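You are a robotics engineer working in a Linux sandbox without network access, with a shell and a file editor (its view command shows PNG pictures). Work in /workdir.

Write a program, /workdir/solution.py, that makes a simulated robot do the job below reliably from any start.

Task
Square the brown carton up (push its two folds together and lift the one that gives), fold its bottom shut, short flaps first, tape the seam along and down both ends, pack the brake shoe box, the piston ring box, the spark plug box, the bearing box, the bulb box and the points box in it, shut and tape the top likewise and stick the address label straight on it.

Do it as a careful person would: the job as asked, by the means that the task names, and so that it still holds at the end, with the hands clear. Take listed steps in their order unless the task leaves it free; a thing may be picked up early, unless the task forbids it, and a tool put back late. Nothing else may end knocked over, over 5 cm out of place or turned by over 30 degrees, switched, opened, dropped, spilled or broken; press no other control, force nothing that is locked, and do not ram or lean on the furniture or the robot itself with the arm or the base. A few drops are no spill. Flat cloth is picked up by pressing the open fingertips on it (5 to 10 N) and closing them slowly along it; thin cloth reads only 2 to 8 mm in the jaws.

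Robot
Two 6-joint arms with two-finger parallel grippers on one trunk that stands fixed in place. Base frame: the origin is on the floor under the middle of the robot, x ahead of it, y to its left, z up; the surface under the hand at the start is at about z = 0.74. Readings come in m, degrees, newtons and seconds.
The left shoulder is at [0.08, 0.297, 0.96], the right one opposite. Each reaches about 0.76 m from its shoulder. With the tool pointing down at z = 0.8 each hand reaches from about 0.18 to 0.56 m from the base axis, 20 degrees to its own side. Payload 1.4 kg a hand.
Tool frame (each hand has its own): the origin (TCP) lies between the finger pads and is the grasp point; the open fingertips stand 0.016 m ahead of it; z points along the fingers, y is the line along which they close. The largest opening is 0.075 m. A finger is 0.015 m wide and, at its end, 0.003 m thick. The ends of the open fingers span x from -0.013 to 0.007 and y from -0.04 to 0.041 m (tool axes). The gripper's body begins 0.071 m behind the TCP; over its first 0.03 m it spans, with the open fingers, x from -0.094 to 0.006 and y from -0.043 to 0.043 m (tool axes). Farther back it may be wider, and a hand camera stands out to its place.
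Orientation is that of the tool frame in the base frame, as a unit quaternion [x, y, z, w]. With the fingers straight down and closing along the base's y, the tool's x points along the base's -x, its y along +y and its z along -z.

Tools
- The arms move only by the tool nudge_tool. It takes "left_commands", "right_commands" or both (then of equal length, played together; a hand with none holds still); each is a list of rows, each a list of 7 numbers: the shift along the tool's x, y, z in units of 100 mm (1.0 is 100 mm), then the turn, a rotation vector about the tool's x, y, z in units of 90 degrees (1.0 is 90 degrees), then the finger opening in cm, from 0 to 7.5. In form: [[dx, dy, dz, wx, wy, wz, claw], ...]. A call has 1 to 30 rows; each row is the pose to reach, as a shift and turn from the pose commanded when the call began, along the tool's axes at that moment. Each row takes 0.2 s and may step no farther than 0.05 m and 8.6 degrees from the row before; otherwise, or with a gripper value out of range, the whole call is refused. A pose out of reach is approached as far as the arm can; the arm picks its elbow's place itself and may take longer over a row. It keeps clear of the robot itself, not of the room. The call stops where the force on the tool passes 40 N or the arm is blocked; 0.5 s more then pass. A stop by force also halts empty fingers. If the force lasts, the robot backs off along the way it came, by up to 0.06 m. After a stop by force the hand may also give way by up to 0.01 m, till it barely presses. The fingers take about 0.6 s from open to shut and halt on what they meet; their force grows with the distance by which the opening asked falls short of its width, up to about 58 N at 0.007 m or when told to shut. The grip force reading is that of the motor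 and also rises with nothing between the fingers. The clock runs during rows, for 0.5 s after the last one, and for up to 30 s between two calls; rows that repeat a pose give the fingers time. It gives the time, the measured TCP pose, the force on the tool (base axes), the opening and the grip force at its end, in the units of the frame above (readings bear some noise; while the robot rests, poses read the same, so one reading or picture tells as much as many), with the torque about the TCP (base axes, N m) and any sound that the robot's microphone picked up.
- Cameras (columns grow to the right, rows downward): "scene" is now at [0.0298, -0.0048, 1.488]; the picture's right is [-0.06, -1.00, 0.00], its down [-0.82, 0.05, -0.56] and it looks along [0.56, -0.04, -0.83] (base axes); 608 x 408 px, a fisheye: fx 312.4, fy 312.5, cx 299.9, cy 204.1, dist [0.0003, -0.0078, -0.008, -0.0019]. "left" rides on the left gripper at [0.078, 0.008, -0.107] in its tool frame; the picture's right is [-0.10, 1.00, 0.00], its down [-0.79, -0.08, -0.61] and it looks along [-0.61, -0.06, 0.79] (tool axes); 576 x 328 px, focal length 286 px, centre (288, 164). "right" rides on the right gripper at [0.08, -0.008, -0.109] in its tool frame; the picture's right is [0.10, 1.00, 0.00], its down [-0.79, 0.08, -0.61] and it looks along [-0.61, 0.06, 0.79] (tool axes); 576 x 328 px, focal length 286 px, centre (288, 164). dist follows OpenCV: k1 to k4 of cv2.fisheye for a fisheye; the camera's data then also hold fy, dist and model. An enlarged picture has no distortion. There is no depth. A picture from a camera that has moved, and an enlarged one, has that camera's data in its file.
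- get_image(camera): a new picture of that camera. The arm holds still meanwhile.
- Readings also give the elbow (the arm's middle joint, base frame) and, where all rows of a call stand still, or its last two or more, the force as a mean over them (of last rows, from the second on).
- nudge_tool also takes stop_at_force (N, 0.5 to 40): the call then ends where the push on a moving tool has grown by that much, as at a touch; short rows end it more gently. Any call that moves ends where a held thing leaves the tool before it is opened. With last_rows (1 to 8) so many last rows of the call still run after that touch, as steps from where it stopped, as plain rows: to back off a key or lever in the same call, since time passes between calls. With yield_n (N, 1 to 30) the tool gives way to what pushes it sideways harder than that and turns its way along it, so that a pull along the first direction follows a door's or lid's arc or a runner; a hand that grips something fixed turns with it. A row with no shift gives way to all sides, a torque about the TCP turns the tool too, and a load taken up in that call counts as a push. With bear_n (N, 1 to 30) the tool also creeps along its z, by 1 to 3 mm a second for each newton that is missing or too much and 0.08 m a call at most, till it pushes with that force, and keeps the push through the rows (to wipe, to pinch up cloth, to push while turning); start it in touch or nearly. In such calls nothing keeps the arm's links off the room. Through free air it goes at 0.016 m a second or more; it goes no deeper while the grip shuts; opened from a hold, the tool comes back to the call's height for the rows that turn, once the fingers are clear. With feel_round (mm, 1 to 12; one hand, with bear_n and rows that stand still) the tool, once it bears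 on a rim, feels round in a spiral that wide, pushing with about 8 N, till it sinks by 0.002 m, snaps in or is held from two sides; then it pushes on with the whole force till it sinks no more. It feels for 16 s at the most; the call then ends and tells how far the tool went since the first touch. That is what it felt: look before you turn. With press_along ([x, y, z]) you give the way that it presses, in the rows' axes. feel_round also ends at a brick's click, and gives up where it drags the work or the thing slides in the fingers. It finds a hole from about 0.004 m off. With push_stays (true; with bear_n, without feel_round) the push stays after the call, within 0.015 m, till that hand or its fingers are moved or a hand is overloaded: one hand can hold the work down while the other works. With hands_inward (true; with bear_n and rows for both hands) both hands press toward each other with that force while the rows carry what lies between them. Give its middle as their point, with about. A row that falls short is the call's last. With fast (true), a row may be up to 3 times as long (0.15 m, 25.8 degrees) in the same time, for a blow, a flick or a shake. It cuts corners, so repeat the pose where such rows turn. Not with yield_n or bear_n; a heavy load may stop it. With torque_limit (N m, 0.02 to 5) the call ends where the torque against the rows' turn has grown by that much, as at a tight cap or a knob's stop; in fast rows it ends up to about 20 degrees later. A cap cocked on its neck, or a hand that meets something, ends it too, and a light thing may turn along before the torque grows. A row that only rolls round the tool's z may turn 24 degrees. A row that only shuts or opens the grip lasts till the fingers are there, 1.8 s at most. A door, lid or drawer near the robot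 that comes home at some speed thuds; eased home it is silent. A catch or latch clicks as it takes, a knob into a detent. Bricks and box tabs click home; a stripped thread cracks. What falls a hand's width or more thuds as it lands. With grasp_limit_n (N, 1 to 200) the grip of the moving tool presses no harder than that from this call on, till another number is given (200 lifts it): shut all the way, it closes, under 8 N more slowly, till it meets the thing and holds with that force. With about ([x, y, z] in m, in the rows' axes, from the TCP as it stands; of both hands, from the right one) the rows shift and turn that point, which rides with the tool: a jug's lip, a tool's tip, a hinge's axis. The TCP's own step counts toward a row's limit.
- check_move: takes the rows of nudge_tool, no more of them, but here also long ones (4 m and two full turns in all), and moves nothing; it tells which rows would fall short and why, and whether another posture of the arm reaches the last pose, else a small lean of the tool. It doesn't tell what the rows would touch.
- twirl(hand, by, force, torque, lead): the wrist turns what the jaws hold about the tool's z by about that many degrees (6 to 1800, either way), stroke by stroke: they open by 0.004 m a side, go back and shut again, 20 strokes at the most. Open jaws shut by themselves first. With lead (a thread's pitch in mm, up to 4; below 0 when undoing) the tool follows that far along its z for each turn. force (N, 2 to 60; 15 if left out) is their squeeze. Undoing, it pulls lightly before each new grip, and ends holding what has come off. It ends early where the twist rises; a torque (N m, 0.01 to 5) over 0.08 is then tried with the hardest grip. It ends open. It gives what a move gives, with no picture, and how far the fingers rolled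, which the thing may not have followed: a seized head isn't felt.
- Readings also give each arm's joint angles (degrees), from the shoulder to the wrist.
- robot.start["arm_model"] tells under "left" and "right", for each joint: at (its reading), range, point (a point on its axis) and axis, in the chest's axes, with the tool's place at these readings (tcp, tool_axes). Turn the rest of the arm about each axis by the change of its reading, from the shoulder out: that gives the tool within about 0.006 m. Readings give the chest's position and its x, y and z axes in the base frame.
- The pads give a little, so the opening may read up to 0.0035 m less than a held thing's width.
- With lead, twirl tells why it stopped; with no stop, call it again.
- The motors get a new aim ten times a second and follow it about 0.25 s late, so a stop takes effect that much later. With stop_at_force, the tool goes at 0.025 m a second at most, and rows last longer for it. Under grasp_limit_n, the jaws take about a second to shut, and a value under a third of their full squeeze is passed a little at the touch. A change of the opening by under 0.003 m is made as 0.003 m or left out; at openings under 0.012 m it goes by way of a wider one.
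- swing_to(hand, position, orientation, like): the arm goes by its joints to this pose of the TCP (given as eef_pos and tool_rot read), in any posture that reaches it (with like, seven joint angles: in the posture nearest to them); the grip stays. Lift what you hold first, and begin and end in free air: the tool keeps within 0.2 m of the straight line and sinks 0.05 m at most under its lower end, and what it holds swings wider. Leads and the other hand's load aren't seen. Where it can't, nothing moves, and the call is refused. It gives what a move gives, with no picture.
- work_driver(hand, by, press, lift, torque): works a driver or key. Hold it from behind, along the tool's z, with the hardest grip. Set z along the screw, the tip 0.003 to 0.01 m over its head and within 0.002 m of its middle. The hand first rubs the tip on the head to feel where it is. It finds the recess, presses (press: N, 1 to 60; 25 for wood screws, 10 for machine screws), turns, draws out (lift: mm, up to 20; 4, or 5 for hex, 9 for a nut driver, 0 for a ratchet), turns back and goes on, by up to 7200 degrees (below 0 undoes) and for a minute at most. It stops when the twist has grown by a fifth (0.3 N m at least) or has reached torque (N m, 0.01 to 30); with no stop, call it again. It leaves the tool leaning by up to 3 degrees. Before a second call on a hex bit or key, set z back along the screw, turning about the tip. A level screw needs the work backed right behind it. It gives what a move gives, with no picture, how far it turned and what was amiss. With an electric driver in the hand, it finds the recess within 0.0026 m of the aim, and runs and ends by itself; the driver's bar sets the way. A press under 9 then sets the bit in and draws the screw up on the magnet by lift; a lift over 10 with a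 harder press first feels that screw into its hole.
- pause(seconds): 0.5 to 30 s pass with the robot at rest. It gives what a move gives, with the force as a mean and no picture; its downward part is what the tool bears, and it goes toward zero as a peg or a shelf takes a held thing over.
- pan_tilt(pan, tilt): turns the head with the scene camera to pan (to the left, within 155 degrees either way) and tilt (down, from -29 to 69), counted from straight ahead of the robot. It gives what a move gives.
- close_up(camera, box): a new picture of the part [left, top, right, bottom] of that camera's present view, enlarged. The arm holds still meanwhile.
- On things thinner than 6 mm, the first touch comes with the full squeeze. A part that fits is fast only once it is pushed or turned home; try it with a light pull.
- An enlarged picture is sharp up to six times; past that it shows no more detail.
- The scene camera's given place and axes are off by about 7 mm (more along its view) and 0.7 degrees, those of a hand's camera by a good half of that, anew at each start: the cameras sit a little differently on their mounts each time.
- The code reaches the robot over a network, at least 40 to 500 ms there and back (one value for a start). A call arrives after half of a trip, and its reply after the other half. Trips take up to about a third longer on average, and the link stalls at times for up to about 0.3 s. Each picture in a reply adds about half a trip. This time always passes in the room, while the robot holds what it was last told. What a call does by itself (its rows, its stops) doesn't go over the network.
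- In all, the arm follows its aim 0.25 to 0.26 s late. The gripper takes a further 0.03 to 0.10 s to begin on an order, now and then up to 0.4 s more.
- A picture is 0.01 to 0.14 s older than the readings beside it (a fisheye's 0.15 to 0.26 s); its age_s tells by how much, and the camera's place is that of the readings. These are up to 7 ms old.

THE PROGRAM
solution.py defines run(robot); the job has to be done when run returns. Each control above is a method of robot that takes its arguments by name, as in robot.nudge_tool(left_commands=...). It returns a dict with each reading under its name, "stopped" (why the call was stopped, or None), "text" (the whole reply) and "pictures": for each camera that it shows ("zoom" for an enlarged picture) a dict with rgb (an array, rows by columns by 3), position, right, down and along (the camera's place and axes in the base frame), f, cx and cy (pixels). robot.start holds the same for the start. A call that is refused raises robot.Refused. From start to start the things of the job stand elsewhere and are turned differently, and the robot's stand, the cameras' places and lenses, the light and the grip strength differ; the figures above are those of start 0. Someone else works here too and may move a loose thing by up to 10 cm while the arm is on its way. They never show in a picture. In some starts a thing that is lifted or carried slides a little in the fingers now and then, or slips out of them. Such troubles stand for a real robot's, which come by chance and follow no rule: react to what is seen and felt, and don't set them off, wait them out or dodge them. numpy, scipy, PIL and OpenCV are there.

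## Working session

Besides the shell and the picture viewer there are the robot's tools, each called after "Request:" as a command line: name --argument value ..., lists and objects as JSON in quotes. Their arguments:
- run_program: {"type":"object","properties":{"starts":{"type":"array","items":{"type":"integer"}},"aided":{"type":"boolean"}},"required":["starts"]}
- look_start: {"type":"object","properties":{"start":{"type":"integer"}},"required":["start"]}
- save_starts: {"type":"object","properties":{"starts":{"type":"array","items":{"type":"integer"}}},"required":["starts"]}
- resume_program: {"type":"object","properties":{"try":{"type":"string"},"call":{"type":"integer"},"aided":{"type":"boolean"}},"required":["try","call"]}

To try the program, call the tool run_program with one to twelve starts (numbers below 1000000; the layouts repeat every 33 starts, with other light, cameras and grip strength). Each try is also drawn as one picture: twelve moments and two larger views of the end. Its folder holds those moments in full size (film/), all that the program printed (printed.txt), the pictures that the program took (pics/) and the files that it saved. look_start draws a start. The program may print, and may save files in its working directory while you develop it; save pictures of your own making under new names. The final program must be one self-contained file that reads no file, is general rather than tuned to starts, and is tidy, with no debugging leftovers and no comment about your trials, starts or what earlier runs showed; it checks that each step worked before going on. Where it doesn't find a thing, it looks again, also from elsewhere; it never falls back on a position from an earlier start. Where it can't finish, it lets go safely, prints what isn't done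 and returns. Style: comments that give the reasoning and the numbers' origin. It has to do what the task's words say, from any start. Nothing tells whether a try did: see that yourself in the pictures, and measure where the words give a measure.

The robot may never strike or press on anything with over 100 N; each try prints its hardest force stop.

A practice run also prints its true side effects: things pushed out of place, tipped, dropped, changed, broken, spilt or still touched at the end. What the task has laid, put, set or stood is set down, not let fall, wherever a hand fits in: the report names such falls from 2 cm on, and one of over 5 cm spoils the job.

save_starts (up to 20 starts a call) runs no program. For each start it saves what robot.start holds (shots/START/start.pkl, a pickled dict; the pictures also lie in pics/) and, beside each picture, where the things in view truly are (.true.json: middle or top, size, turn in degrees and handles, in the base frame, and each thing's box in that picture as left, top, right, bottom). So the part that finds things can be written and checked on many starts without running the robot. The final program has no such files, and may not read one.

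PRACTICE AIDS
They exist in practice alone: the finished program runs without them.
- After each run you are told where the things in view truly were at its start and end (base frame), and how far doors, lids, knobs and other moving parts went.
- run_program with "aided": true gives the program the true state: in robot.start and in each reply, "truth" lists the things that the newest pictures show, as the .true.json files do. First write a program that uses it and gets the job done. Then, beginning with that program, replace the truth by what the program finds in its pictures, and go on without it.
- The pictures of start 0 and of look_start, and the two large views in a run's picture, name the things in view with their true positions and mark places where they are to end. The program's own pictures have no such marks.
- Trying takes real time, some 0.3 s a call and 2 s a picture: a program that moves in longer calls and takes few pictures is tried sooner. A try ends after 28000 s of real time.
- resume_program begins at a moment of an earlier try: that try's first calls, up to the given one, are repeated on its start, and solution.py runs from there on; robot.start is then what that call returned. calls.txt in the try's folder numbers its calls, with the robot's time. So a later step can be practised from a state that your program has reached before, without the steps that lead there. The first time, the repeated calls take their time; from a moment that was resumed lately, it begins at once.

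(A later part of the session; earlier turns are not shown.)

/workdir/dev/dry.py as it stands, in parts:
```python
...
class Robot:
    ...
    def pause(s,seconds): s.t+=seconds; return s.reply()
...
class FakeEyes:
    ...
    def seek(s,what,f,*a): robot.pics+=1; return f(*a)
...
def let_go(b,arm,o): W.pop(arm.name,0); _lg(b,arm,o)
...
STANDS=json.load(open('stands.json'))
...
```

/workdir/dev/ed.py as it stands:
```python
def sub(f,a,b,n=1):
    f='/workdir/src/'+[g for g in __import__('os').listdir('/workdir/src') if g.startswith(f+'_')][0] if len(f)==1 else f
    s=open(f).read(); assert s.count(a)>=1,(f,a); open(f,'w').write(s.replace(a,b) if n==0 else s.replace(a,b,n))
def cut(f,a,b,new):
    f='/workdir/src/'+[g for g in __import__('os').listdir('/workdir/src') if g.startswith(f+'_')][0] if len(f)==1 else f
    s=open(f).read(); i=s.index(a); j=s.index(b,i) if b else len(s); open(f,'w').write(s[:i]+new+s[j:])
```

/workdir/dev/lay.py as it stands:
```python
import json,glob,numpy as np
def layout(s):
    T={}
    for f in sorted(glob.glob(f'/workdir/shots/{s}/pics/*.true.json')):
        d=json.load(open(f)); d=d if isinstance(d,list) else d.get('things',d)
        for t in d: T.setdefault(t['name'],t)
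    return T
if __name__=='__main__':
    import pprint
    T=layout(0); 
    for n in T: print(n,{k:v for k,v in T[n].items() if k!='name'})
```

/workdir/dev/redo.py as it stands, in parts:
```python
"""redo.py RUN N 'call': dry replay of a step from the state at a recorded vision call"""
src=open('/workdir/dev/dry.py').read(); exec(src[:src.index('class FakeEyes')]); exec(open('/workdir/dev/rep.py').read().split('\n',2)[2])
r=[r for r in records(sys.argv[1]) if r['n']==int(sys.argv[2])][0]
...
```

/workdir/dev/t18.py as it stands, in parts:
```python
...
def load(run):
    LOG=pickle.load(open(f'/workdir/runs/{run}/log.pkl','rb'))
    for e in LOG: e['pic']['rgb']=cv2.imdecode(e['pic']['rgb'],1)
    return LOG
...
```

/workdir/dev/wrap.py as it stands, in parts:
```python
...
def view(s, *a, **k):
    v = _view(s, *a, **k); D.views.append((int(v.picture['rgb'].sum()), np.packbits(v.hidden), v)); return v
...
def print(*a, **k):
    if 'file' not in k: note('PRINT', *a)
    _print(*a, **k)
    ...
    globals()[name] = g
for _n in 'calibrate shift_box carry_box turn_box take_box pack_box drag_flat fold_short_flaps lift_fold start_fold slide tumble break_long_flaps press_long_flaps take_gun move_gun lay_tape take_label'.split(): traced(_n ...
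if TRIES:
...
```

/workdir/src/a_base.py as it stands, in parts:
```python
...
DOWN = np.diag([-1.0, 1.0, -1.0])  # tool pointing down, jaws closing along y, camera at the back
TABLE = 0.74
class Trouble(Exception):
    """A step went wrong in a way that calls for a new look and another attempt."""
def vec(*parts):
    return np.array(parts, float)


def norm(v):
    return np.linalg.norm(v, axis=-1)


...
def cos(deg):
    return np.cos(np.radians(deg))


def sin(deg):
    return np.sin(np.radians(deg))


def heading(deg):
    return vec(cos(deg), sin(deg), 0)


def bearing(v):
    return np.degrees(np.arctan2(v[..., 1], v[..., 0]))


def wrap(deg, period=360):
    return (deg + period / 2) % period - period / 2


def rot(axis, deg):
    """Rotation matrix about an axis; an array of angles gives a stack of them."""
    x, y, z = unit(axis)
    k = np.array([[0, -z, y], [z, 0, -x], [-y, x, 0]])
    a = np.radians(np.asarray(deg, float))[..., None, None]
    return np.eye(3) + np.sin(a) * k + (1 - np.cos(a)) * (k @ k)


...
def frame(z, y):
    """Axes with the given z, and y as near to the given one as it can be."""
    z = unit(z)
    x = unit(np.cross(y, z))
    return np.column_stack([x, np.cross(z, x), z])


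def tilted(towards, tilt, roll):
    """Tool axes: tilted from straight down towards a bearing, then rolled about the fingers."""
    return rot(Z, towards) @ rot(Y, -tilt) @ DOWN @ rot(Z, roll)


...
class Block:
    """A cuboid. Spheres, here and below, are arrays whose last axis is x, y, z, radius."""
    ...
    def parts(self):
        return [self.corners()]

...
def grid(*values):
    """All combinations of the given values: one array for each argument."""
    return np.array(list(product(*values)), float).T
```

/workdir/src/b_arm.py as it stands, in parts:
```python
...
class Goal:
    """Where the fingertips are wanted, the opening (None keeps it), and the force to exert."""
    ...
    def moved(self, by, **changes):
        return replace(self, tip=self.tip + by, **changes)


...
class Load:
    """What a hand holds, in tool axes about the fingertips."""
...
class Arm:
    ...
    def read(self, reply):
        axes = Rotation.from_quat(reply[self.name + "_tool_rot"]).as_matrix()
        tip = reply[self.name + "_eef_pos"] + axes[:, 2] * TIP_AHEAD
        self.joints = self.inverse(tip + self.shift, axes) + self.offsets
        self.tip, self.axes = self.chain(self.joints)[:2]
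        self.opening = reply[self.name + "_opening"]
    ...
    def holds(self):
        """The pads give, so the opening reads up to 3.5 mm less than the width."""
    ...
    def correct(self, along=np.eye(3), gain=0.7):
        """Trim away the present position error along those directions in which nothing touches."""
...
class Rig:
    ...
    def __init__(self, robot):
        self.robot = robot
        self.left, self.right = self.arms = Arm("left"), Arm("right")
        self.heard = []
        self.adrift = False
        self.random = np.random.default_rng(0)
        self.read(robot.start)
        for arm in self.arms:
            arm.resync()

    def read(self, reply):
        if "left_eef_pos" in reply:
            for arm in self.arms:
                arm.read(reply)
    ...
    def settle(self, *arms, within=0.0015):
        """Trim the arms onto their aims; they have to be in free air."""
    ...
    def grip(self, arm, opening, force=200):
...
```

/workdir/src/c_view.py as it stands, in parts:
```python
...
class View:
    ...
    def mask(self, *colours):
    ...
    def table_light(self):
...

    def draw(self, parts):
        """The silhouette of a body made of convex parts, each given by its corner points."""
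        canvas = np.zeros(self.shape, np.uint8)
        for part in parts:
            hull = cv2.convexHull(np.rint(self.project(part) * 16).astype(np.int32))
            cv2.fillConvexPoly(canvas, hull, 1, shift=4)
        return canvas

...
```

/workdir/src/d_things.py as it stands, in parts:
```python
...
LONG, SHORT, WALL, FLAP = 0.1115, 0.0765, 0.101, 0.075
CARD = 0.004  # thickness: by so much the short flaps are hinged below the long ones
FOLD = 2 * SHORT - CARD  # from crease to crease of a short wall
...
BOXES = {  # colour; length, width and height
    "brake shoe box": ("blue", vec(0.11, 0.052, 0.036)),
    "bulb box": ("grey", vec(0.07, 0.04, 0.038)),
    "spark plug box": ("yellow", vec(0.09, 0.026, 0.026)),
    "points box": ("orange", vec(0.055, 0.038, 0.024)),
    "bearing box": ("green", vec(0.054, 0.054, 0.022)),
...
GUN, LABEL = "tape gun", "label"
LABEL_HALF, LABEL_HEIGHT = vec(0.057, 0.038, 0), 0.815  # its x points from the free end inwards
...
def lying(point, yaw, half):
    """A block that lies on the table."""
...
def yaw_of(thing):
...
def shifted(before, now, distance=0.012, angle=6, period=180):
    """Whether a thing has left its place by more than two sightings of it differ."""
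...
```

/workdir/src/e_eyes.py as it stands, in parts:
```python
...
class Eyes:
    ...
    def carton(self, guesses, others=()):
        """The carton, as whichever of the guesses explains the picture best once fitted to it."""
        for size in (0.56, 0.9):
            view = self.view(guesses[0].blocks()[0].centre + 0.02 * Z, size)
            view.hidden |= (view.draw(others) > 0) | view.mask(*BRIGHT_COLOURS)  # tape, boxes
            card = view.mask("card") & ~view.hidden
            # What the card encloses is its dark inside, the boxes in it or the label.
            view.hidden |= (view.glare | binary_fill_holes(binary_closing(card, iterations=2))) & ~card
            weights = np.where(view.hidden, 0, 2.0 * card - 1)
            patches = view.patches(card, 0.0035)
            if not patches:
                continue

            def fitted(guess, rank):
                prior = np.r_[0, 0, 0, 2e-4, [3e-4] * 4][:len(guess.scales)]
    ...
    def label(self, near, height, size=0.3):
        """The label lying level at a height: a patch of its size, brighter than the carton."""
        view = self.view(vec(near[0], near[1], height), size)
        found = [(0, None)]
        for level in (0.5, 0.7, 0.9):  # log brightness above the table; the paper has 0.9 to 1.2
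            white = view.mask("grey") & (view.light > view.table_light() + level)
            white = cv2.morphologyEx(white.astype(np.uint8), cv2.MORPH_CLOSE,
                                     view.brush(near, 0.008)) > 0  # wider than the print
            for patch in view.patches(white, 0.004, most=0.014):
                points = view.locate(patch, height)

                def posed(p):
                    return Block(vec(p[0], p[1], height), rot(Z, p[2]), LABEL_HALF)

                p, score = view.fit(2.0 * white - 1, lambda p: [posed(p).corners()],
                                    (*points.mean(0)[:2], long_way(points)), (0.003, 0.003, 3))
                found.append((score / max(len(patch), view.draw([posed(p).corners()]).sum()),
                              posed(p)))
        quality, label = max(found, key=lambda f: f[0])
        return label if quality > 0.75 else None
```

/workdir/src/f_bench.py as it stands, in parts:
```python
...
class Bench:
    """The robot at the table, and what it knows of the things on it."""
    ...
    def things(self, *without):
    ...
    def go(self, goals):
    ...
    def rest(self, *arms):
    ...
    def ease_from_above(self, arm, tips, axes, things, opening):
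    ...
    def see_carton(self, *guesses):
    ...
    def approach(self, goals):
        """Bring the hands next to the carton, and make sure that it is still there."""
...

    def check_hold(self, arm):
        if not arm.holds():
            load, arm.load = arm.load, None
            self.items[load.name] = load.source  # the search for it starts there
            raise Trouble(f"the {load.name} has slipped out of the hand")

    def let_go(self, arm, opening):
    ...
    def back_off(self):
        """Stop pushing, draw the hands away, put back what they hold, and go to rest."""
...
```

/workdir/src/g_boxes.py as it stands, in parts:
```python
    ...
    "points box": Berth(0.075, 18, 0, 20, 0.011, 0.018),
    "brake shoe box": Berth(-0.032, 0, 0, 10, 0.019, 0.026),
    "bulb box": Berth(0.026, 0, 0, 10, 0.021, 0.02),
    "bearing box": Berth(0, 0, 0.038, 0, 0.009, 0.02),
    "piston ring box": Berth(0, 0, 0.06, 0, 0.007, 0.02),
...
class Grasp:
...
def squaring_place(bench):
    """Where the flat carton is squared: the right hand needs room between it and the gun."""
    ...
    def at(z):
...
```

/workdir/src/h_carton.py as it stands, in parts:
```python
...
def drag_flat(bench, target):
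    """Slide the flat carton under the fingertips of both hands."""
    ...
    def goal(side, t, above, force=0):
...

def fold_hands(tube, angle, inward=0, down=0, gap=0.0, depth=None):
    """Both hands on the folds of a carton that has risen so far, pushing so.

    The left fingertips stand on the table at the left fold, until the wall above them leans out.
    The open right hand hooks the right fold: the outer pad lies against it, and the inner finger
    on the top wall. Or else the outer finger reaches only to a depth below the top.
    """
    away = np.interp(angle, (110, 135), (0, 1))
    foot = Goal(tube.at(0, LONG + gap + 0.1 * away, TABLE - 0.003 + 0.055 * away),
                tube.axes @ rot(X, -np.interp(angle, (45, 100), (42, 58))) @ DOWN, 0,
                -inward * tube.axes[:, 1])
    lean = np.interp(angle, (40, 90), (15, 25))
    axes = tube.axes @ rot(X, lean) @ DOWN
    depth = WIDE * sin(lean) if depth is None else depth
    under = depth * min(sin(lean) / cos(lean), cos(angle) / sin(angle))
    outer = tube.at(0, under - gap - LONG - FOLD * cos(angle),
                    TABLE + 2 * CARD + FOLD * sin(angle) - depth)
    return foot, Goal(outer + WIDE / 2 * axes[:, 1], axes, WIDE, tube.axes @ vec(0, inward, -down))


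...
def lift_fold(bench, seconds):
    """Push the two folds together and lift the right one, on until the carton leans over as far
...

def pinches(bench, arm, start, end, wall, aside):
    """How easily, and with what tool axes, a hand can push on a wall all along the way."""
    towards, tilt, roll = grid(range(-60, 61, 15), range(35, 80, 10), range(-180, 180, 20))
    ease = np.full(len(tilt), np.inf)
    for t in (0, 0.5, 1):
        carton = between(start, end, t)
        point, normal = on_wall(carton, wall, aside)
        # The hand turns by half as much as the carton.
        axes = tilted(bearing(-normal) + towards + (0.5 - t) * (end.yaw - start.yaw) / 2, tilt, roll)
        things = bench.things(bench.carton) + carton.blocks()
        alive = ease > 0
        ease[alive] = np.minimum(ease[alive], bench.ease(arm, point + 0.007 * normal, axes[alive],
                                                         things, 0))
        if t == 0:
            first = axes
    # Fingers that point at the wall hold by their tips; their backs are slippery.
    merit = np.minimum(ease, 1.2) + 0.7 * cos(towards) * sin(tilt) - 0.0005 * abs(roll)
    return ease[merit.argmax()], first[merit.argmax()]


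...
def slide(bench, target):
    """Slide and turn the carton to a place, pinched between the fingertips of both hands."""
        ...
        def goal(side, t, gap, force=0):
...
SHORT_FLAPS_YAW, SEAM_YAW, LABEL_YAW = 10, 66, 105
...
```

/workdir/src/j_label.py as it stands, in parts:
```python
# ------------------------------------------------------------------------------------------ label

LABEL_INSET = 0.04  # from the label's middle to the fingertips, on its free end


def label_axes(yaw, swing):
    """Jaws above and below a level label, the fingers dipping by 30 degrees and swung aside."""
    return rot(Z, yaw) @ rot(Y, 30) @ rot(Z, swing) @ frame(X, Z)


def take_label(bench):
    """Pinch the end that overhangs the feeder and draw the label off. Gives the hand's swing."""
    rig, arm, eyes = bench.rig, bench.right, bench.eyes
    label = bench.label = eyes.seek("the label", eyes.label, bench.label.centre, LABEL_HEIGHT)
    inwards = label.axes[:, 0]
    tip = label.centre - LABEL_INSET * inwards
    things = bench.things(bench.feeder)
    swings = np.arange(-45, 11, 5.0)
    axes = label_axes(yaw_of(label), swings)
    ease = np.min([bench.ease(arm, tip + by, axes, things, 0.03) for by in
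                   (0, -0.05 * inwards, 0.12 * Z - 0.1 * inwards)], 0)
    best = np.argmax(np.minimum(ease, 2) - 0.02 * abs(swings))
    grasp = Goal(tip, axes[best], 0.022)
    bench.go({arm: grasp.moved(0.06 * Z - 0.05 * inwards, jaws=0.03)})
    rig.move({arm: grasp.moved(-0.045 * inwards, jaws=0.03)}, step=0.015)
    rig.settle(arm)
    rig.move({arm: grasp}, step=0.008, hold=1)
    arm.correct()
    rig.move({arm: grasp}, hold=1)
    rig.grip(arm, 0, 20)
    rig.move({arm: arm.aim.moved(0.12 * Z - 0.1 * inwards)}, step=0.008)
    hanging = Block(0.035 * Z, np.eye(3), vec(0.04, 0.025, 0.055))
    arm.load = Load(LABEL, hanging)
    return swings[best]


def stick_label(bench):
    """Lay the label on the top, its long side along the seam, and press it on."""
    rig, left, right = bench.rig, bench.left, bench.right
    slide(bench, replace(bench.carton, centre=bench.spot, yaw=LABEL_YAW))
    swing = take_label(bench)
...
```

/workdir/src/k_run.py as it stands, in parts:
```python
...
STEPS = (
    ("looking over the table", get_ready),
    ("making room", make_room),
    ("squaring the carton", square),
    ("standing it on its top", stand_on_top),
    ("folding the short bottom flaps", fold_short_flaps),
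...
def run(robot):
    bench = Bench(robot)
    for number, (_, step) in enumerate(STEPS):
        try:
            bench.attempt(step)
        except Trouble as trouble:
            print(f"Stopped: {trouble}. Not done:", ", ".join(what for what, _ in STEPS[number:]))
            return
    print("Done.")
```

```bash
cd /workdir/dev; python - <<'E'
exec(open('/workdir/dev/ed.py').read())
cut('h','def fold_hands(','def pinches(','''def lift_fold(bench, deeper):
    """Push the two folds together and lift the right one, on until the carton leans over as far
    as its creases go. They spring back by about 45 degrees; the longer they are held, the less.

    The left fingertips stand on the table at the left fold. The right hand hooks the other: its
    inner finger lies on the top wall, and as it leans, the outer one reaches down past the edge.
    Flat, the carton is a straight strut that gives only to a push on its upper layer, 3.5 mm
    thick. With the jaws 20 mm apart, a lean of 6.5 degrees gives 2.3 mm; deeper adds to that.
    """
    rig, tube, left, right = bench.rig, bench.carton, bench.left, bench.right
    flat = tube.rise < 8
    start, jaws = (2, 0.02) if flat else (tube.rise, 0.04)

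    def hands(angle, inward=0, down=0, gap=0.0):
        away = np.interp(angle, (105, 130), (0, 1))  # the left wall leans out over the left hand
        foot = Goal(tube.at(0, LONG + gap + 0.1 * away, TABLE - 0.003 + 0.055 * away),
                    tube.axes @ rot(X, -np.interp(angle, (45, 100), (42, 58))) @ DOWN, 0,
                    -inward * tube.axes[:, 1])
        axes = tube.axes @ rot(X, np.interp(angle, (12, 38, 90), (6.5 + deeper, 15, 25))) @ DOWN
        inner = tube.at(0, jaws - gap - LONG - FOLD * cos(angle), TABLE + 2 * CARD + FOLD * sin(angle))
        return foot, Goal(inner - jaws / 2 * axes[:, 1], axes, jaws, tube.axes @ vec(0, inward, -down))

    def move(stages, **options):
        paths = zip(*(hands(*stage) for stage in stages))
        rig.move(dict(zip(bench.arms, map(list, paths))), **options)

    def pushing(angle):
        """The push never aims above the left fold, or the light carton would tip up."""
        angles = (10, 38, 55, 90, 110, 135)
        return (angle, np.interp(angle, angles, (9, 9, 7, 3, 1.5, 0)),
                np.interp(angle, angles, (2, 3, 4.5, 6, 6.5, 7)))

    def gives():
        move([(2, 0, 3.5, jaws / 2)], hold=1)
        move([(2, 5, 3.5), (2, 13, 2), (2, 13, 0)], step=0.003, hold=1)
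        span = norm(left.tip - right.tip)
        if span < 2 * LONG + FOLD - jaws / 2 - 0.02:  # the finger has slid over the fold
            return False
        stages = [(12, 13, 0.9), (25, 12, 1.9), (38, 10, 2.3)]  # along the line between the folds
        move(stages, step=0.006, hold=1)
        if norm(left.tip - right.tip) < span - 0.005:  # 12 mm if it opened, none if it only tipped
            return True
        move(stages[1::-1] + [(2, 3)], step=0.01)
        return False

    outside = hands(start, gap=jaws / 2)
    bench.approach({arm: goal.moved(0.04 * Z) for arm, goal in zip(bench.arms, outside)})
    rig.move(dict(zip(bench.arms, outside)), step=0.012)
    if not flat or gives():
        move([pushing(angle) for angle in np.linspace(45 if flat else start, 135, 12)], step=0.008)
        rig.pause(4 if start < 70 else 15)
        rig.move({right: [hands(angle, gap=gap)[1].moved(gap * Z) for angle, gap in
                          ((135, 0), (120, 0.005), (100, 0.015), (75, 0.025), (75, 0.06))]}, step=0.012)
        bench.carton = replace(tube, rise=88)
    else:
        rig.move({arm: Goal(arm.tip + 0.05 * Z, arm.aim.axes) for arm in bench.arms}, step=0.012)
    bench.rest()
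    bench.see_carton(bench.carton, tube)


def square(bench):
    bench.see_carton()
    for deeper in (0, 3, -2.5, 6, 0):
        for _ in range(3):
            if bench.carton.rise < 8 and shifted(bench.carton, squaring_place(bench), 0.015, 6):
                drag_flat(bench, squaring_place(bench))
        if bench.carton.rise < 84:
            lift_fold(bench, deeper)
    if bench.carton.rise < 84:
        raise Trouble("the carton is not square")


''')
sub('c','''    def draw(self, parts):''','''    def white(self, level):
        """Paper: grey, and by so much brighter than the table (in logs; a label has 0.9 to 1.2)."""
        return self.mask("grey") & (self.light > self.table_light() + level)

    def draw(self, parts):''')
sub('e','''        for level in (0.5, 0.7, 0.9):  # log brightness above the table; the paper has 0.9 to 1.2
            white = view.mask("grey") & (view.light > view.table_light() + level)
            white = cv2.morphologyEx(white.astype(np.uint8), cv2.MORPH_CLOSE,
''','''        for level in (0.5, 0.7, 0.9):
            white = cv2.morphologyEx(view.white(level).astype(np.uint8), cv2.MORPH_CLOSE,
''')
sub('e','''            card = view.mask("card") & ~view.hidden
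''','''            if guesses[0].taped:  # it may bear the label
                view.hidden |= view.mask("grey") & (view.draw(guesses[0].parts()) > 0)
            card = view.mask("card") & ~view.hidden
''')
sub('c','''    def white(self, level):
        """Paper: grey, and by so much brighter than the table (in logs; a label has 0.9 to 1.2)."""
        return self.mask("grey") & (self.light > self.table_light() + level)

''','')
sub('e','''        for level in (0.5, 0.7, 0.9):
            white = cv2.morphologyEx(view.white(level).astype(np.uint8), cv2.MORPH_CLOSE,
''','''        for level in (0.5, 0.7, 0.9):  # log brightness above the table; the paper has 0.9 to 1.2
            white = view.mask("grey") & (view.light > view.table_light() + level)
            white = cv2.morphologyEx(white.astype(np.uint8), cv2.MORPH_CLOSE,
''')
open('/workdir/src/j_label.py','w').write('''# ------------------------------------------------------------------------------------------ label

LABEL_INSET = 0.04  # from the label's middle to the fingertips, on its free end


def label_spot(carton, along, above):
    """A point over the half of the top that is to bear the label, the one nearer the right arm."""
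    return carton.at(-0.028, along, above)


def take_label(bench):
    """Pinch the end that overhangs the feeder and draw the label off."""
    rig, arm, eyes = bench.rig, bench.right, bench.eyes
    slide(bench, replace(bench.carton, centre=bench.spot, yaw=LABEL_YAW))
    label = bench.label = eyes.seek("the label", eyes.label, bench.label.centre, LABEL_HEIGHT)
    inwards = label.axes[:, 0]
    tip = label.centre - LABEL_INSET * inwards
    # The jaws are above and below it, the fingers dipping by 30 degrees and swung aside for reach.
    swings = np.arange(-45, 11, 5.0)
    axes = label.axes @ rot(Y, 30) @ rot(Z, swings) @ frame(X, Z)
    ease = np.min([bench.ease(arm, tip + by, axes, bench.things(bench.feeder), 0.03) for by in
                   (0, -0.05 * inwards, 0.12 * Z - 0.1 * inwards)], 0)
    grasp = Goal(tip, axes[np.argmax(np.minimum(ease, 2) - 0.02 * abs(swings))], 0.022)
    bench.go({arm: grasp.moved(0.06 * Z - 0.05 * inwards, jaws=0.03)})
    rig.move({arm: grasp.moved(-0.045 * inwards, jaws=0.03)}, step=0.015)
    rig.settle(arm)
    rig.move({arm: grasp}, step=0.008, hold=1)
    arm.correct()
    rig.move({arm: grasp}, hold=1)
    rig.grip(arm, 0, 20)
    arm.load = Load(LABEL, Block(0.03 * Z, grasp.axes.T @ label.axes, vec(0.055, 0.04, 0.03)))
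    rig.move({arm: arm.aim.moved(0.12 * Z - 0.1 * inwards)}, step=0.008)
    bench.rest(arm)
    if eyes.label(label.centre, LABEL_HEIGHT):
        arm.load = None
        raise Trouble("the label has stayed on its feeder")


def on_label(carton, along, above, force=0):
    return Goal(label_spot(carton, along, above), tilted(-45, 45, -60), 0, -force * Z)


def lay_label(bench):
    """Lay the label on the top, its long side along the seam; the left hand pins it there."""
    rig, left, right, carton = bench.rig, bench.left, bench.right, bench.see_carton()
    axes = rot(Z, carton.yaw - 90) @ right.load.thing.axes.T

    def lay(along, above):
        return Goal(label_spot(carton, along, above), axes)

    bench.approach({right: lay(0.025, 0.095)})
    # The free end droops and touches first; the hand comes down along the arc of the paper.
    rig.move({right: [lay(0.025, 0.07), lay(0.035, 0.05), lay(0.045, 0.025), lay(0.05, 0.01)]},
             step=0.008, hold=1)
    right.load = None
    try:
        bench.go({left: on_label(carton, -0.035, 0.05)})
        rig.move({left: [on_label(carton, -0.035, 0.003, force) for force in (0, 5)]},
                 step=0.01, hold=2)
    finally:
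        bench.let_go(right, 0.01)
    rig.move({right: lay(0.085, 0.014)}, step=0.005)
    rig.move({right: lay(0.15, 0.05)}, step=0.012)
    bench.rest(right)
    rig.move({left: [on_label(carton, -0.035, above) for above in (0.003, 0.06)]}, step=0.01)
    bench.rest()


def stick_label(bench):
    """Take the label, lay it and press it on, going on from wherever an earlier go has left off."""
    rig, left, eyes = bench.rig, bench.left, bench.eyes
    if not bench.right.load and not eyes.label(bench.see_carton().centre, bench.carton.top + CARD):
        take_label(bench)
    if bench.right.load:
        lay_label(bench)
    carton = bench.see_carton()
    label = eyes.seek("the label", eyes.label, carton.centre, carton.top + CARD)
    middle = (label.centre - carton.centre) @ carton.axes[:, 1]
    bench.approach({left: on_label(carton, middle, 0.05)})
    for along in middle + vec(0, 0.04, -0.04):  # spot by spot; wiping would drag the label along
        stages = ((0.02, 0), (0.003, 0), (0.003, 6))
        rig.move({left: [on_label(carton, along, *stage) for stage in stages]}, step=0.01, hold=2)
        rig.move({left: [on_label(carton, along, *stage) for stage in stages[1::-1]]}, step=0.01)
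    rig.move({left: left.aim.moved(0.04 * Z)})
    bench.rest()
    label = eyes.seek("the label", eyes.label, carton.centre, carton.top + CARD)
    if abs(wrap(yaw_of(label) - carton.yaw, 90)) > 8:
        print("The label is not straight.")


''')
sub('f','''    def check_hold(self, arm):
        if not arm.holds():
            load, arm.load = arm.load, None
            self.items[load.name] = load.source  # the search for it starts there
            raise Trouble(f"the {load.name} has slipped out of the hand")
''','''    def lost(self, arm):
        """Whether the gun or box has left the hand. The search for it starts where it lay."""
        if arm.load and arm.load.source and not arm.holds():
            self.items[arm.load.name], arm.load = arm.load.source, None
            return True
        return False

    def check_hold(self, arm):
        name = arm.load.name
        if self.lost(arm):
            raise Trouble(f"the {name} has slipped out of the hand")
''')
sub('f','''        for arm in self.arms:
            arm.trim = np.zeros(3)
        self.rig.move({arm: Goal(arm.tip, arm.axes) for arm in self.arms})
''','''        for arm in self.arms:
            arm.trim = np.zeros(3)
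        self.rig.move({arm: Goal(arm.tip, arm.axes) for arm in self.arms}, hold=2)
        for arm in self.arms:
            self.lost(arm)
''')
sub('k','''            print(f"Stopped: {trouble}. Not done:", ", ".join(what for what, _ in STEPS[number:]))
''','''            print(f"Stopped: {trouble}. Not done:", ", ".join(what for what, _ in STEPS[number:]))
            with suppress(Trouble, robot.Refused):
                bench.back_off()
''')
E
sed -n 1,50p ../src/a_base.py; python plan.py 4 5 4 5 2>&1 | tail -5; cat plan.py | head -40
```

```text
"""Set up a flat carton, tape its bottom, pack six boxes, tape its top and label it.

The head camera finds every thing by fitting a model of it to an enlarged picture. Every step is
looked at afterwards and done again if it did not take. The arms are soft, so a force is applied
by aiming past the contact by what the joints give under that force.
Units: metres, degrees, newtons. Positions are in the base frame unless a comment says otherwise.
"""
from dataclasses import dataclass, field, replace
from functools import lru_cache
from itertools import product

import cv2
import numpy as np
from scipy.ndimage import binary_closing, binary_fill_holes
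from scipy.optimize import least_squares
from scipy.spatial.distance import cdist
from scipy.spatial.transform import Rotation

# --------------------------------------------------------------------------------------- geometry

X, Y, Z = np.eye(3)
FLAT = np.array([1.0, 1.0, 0.0])  # multiplying by this drops the height
DOWN = np.diag([-1.0, 1.0, -1.0])  # tool pointing down, jaws closing along y, camera at the back
TABLE = 0.74


class Trouble(Exception):
    """A step went wrong in a way that calls for a new look and another attempt."""


def vec(*parts):
    return np.array(parts, float)


def norm(v):
    return np.linalg.norm(v, axis=-1)


def unit(v):
    return v / np.linalg.norm(v, axis=-1, keepdims=True)


def lerp(a, b, t):
    return np.asarray(a, float) * (1 - t) + np.asarray(b, float) * t


def cos(deg):
    return np.cos(np.radians(deg))


4 0.343 -0.433 {'bra': ([0.72, 0.49], 98, np.float64(0.69)), 'bul': ([0.42, 0.5], -20, np.float64(0.41)), 'spa': ([0.58, 0.33], 83, np.float64(0.52)), 'poi': ([0.41, 0.42], 125, np.float64(0.38)), 'bea': ([0.69, 0.35], -96, np.float64(0.63)), 'pis': ([0.72, 0.0], 22, np.float64(0.72))}
5 0.293 -0.583 {'bra': ([0.63, 0.4], 78, np.float64(0.58)), 'bul': ([0.34, 0.28], -109, np.float64(0.28)), 'spa': ([0.46, 0.37], 19, np.float64(0.4)), 'poi': ([0.64, 0.24], 132, np.float64(0.58)), 'bea': ([0.36, 0.4], -19, np.float64(0.32)), 'pis': ([0.7, 0.11], 132, np.float64(0.67))}
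4 0.343 -0.433 {'bra': ([0.72, 0.49], 98, np.float64(0.69)), 'bul': ([0.42, 0.5], -20, np.float64(0.41)), 'spa': ([0.58, 0.33], 83, np.float64(0.52)), 'poi': ([0.41, 0.42], 125, np.float64(0.38)), 'bea': ([0.69, 0.35], -96, np.float64(0.63)), 'pis': ([0.72, 0.0], 22, np.float64(0.72))}
5 0.293 -0.583 {'bra': ([0.63, 0.4], 78, np.float64(0.58)), 'bul': ([0.34, 0.28], -109, np.float64(0.28)), 'spa': ([0.46, 0.37], 19, np.float64(0.4)), 'poi': ([0.64, 0.24], 132, np.float64(0.58)), 'bea': ([0.36, 0.4], -19, np.float64(0.32)), 'pis': ([0.7, 0.11], 132, np.float64(0.67))}
exec(open('/workdir/dev/base.py').read())
sys.path.insert(0,'/workdir/dev')
from lay import layout
ST=json.load(open('stands.json'))
ims=[]
for st in map(int,sys.argv[1:]):
    T=layout(st); e,w=ST[str(st)]; im=np.full((440,440,3),255,np.uint8)
    def px(p): p=np.array(p); return np.int32(np.stack([(0.7-p[...,1])*500,(1.0-p[...,0])*500],-1))
    cv2.line(im,px([e,.7]).tolist(),px([e,-.2]).tolist(),(0,0,0))
    for b in ((.06,.3),(.06,-.3)):
        for r in (.5,.6,.7): cv2.circle(im,px(b).tolist(),int(r*500),(220,220,220))
    for n in BOXES:
        b=lying(T[n]['centre'],T[n]['yaw'],BOXES[n][1]/2); cv2.polylines(im,[cv2.convexHull(px(b.corners()))],True,(0,0,200)); cv2.putText(im,n[:3],px(b.centre).tolist(),0,.4,(0,0,0))
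    t=T.get('brown carton',dict(centre=[e+.18,w+.56],yaw=-90)); tb=Tube(vec(*t['centre'][:2],0),t['yaw']+90,0); cv2.polylines(im,[cv2.convexHull(px(tb.parts()[0]))],True,(0,100,200))
    cv2.polylines(im,[cv2.convexHull(px(lying((e+.22,w+1.18),0,vec(.18,.1,.025)).corners()))],True,(100,100,100))
    cv2.polylines(im,[cv2.convexHull(px(lying((e+.6,w+.55),0,vec(.1,.2,.025)).corners()))],True,(100,200,100))
    cv2.putText(im,str(st),(5,15),0,.6,(0,0,0)); ims.append(im)
    print(st,e,w,{n[:3]:(np.round(T[n]['centre'][:2],2).tolist(),int(T[n]['yaw']),round(norm(vec(*T[n]['centre'][:2])-(.06,.3)),2)) for n in BOXES})
cv2.imwrite('/workdir/v/m.png',np.vstack([np.hstack(ims[:2]),np.hstack(ims[2:])]))
```

```bash
cd /workdir/dev; python - <<'E'
exec(open('/workdir/dev/ed.py').read())
sub('a','from dataclasses','from contextlib import suppress\nfrom dataclasses')
E
sed -i 's/lift_fold start_fold/lift_fold lay_label/' wrap.py
cat > q.py <<'E'
src=open('/workdir/dev/dry.py').read(); exec(src[:src.index('for st in map(int')])
M={}; NOTE=[]
st,name=4,'brake shoe box'
T=layout(st); EDGE,WALLY=STANDS[str(st)]
robot=Robot(); robot.hook=lambda C:0; bench=Bench(robot); bench.fixtures.append(bench.eyes.card); bench.rest()
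box=lying(T[name]['centre'],T[name]['yaw'],BOXES[name][1]/2)
bea=lying(T['bearing box']['centre'],T['bearing box']['yaw'],BOXES['bearing box'][1]/2)
half=box.half; arm=bench.left
tilt, roll = grid(range(10, 71, 5), range(-180,180,15))
out = bearing(box.centre - arm.base); askew0 = wrap(out - yaw_of(box), 180); print(out,askew0)
for askew in (askew0,askew0-180*np.sign(askew0)):
  for things in (bench.things(),bench.things()+[bea]):
    sense, pivot = np.sign(askew), box.centre - 0.42 * half[0] * heading(out - askew)
    yaws = out - np.linspace(askew, 15 * sense, 6)
    stages = [lying(pivot + 0.42 * half[0] * heading(yaw), yaw, half) for yaw in yaws]
    tips = [stage.centre + stage.axes @ vec(half[0] - 0.01, -sense * (half[1] + gap), 0.013 - half[2])
                for stage, gap in zip(stages[:1] + stages + stages[-1:], (0.02, *[0.002] * 6, 0.015))]
    axes = tilted(out, tilt, roll)
    print(askew,[np.round(t,2).tolist() for t in tips])
    for k in range(len(tips)):
        e=bench.ease_from_above(arm, tips[k], axes, things + [box]*(k==0), 0); print('  ',k,round(e.max(),2),tilt[e.argmax()],roll[e.argmax()],end='')
    print()
E
python q.py
```

```text
16.184079576697645 -81.81592042330236
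-81.81592042330236 [[0.67, 0.53, 0.75], [0.69, 0.53, 0.75], [0.71, 0.54, 0.75], [0.72, 0.54, 0.75], [0.74, 0.54, 0.75], [0.76, 0.54, 0.75], [0.77, 0.53, 0.75], [0.77, 0.54, 0.75]]
   0 1.88 35.0 -90.0   1 1.85 40.0 -90.0   2 1.81 45.0 -90.0   3 1.78 50.0 -90.0   4 1.76 55.0 -90.0   5 1.73 60.0 90.0   6 1.45 65.0 90.0   7 1.45 65.0 90.0
-81.81592042330236 [[0.67, 0.53, 0.75], [0.69, 0.53, 0.75], [0.71, 0.54, 0.75], [0.72, 0.54, 0.75], [0.74, 0.54, 0.75], [0.76, 0.54, 0.75], [0.77, 0.53, 0.75], [0.77, 0.54, 0.75]]
   0 1.88 35.0 -90.0   1 1.85 40.0 -90.0   2 1.81 45.0 -90.0   3 1.78 50.0 -90.0   4 1.76 55.0 -90.0   5 1.73 60.0 90.0   6 1.45 65.0 90.0   7 1.45 65.0 90.0
98.18407957669764 [[0.69, 0.44, 0.75], [0.7, 0.44, 0.75], [0.72, 0.44, 0.75], [0.75, 0.45, 0.75], [0.76, 0.46, 0.75], [0.78, 0.47, 0.75], [0.79, 0.49, 0.75], [0.79, 0.48, 0.75]]
   0 1.92 30.0 -90.0   1 1.88 35.0 90.0   2 1.85 40.0 -90.0   3 1.81 45.0 -90.0   4 1.76 55.0 90.0   5 1.73 60.0 -90.0   6 0.56 65.0 -90.0   7 1.23 65.0 -90.0
98.18407957669764 [[0.69, 0.44, 0.75], [0.7, 0.44, 0.75], [0.72, 0.44, 0.75], [0.75, 0.45, 0.75], [0.76, 0.46, 0.75], [0.78, 0.47, 0.75], [0.79, 0.49, 0.75], [0.79, 0.48, 0.75]]
   0 1.92 30.0 -90.0   1 1.88 35.0 90.0   2 1.85 40.0 -90.0   3 1.81 45.0 -90.0   4 1.76 55.0 -90.0   5 1.73 60.0 -90.0   6 0.56 65.0 -90.0   7 1.23 65.0 -90.0
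```

```bash
cd /workdir; wc -l src/*; ls dev; ls runs 2>/dev/null | tail -5; ls
```

```text
   133 src/a_base.py
   379 src/b_arm.py
   127 src/c_view.py
   172 src/d_things.py
   275 src/e_eyes.py
   267 src/f_bench.py
   303 src/g_boxes.py
   328 src/h_carton.py
   174 src/i_tape.py
    90 src/j_label.py
    32 src/k_run.py
  2280 total
base.py
boxes.py
crop.py
dry.py
e1.py
e2.py
e3.py
e4.py
e5.py
e6.py
e7.py
ed.py
g1.py
g2.py
g3.py
g4.py
g5.py
g6.py
geo.py
gun0.py
h1.py
h2.py
h3.py
k1.py
k2.py
k3.py
k4.py
k5.py
k6.py
kin.py
l
last.py
last_.py
lay.py
lg.sh
lib0.py
lib1.py
look.py
mk.py
mk.sh
mont.py
ov.py
plan.py
q.py
redo.py
rep.py
stands.json
t1.py
t10.py
t11.py
t12.py
t13.py
t14.py
t15.py
t16.py
t17.py
t18.py
t19.py
t2.py
t20.py
t21.py
t22.py
t23.py
t24.py
t25.py
t26.py
t27.py
t28.py
t29.py
t3.py
t4.py
t5.py
t6.py
t7.py
t8.py
t9.py
v1.py
vis.py
wrap.py
x1.py
x2.py
x3.py
083_start13
083_start2
083_start3
083_start6
083_start7
dev
old
pics
runs
shots
solution.py
src
start0
v
```

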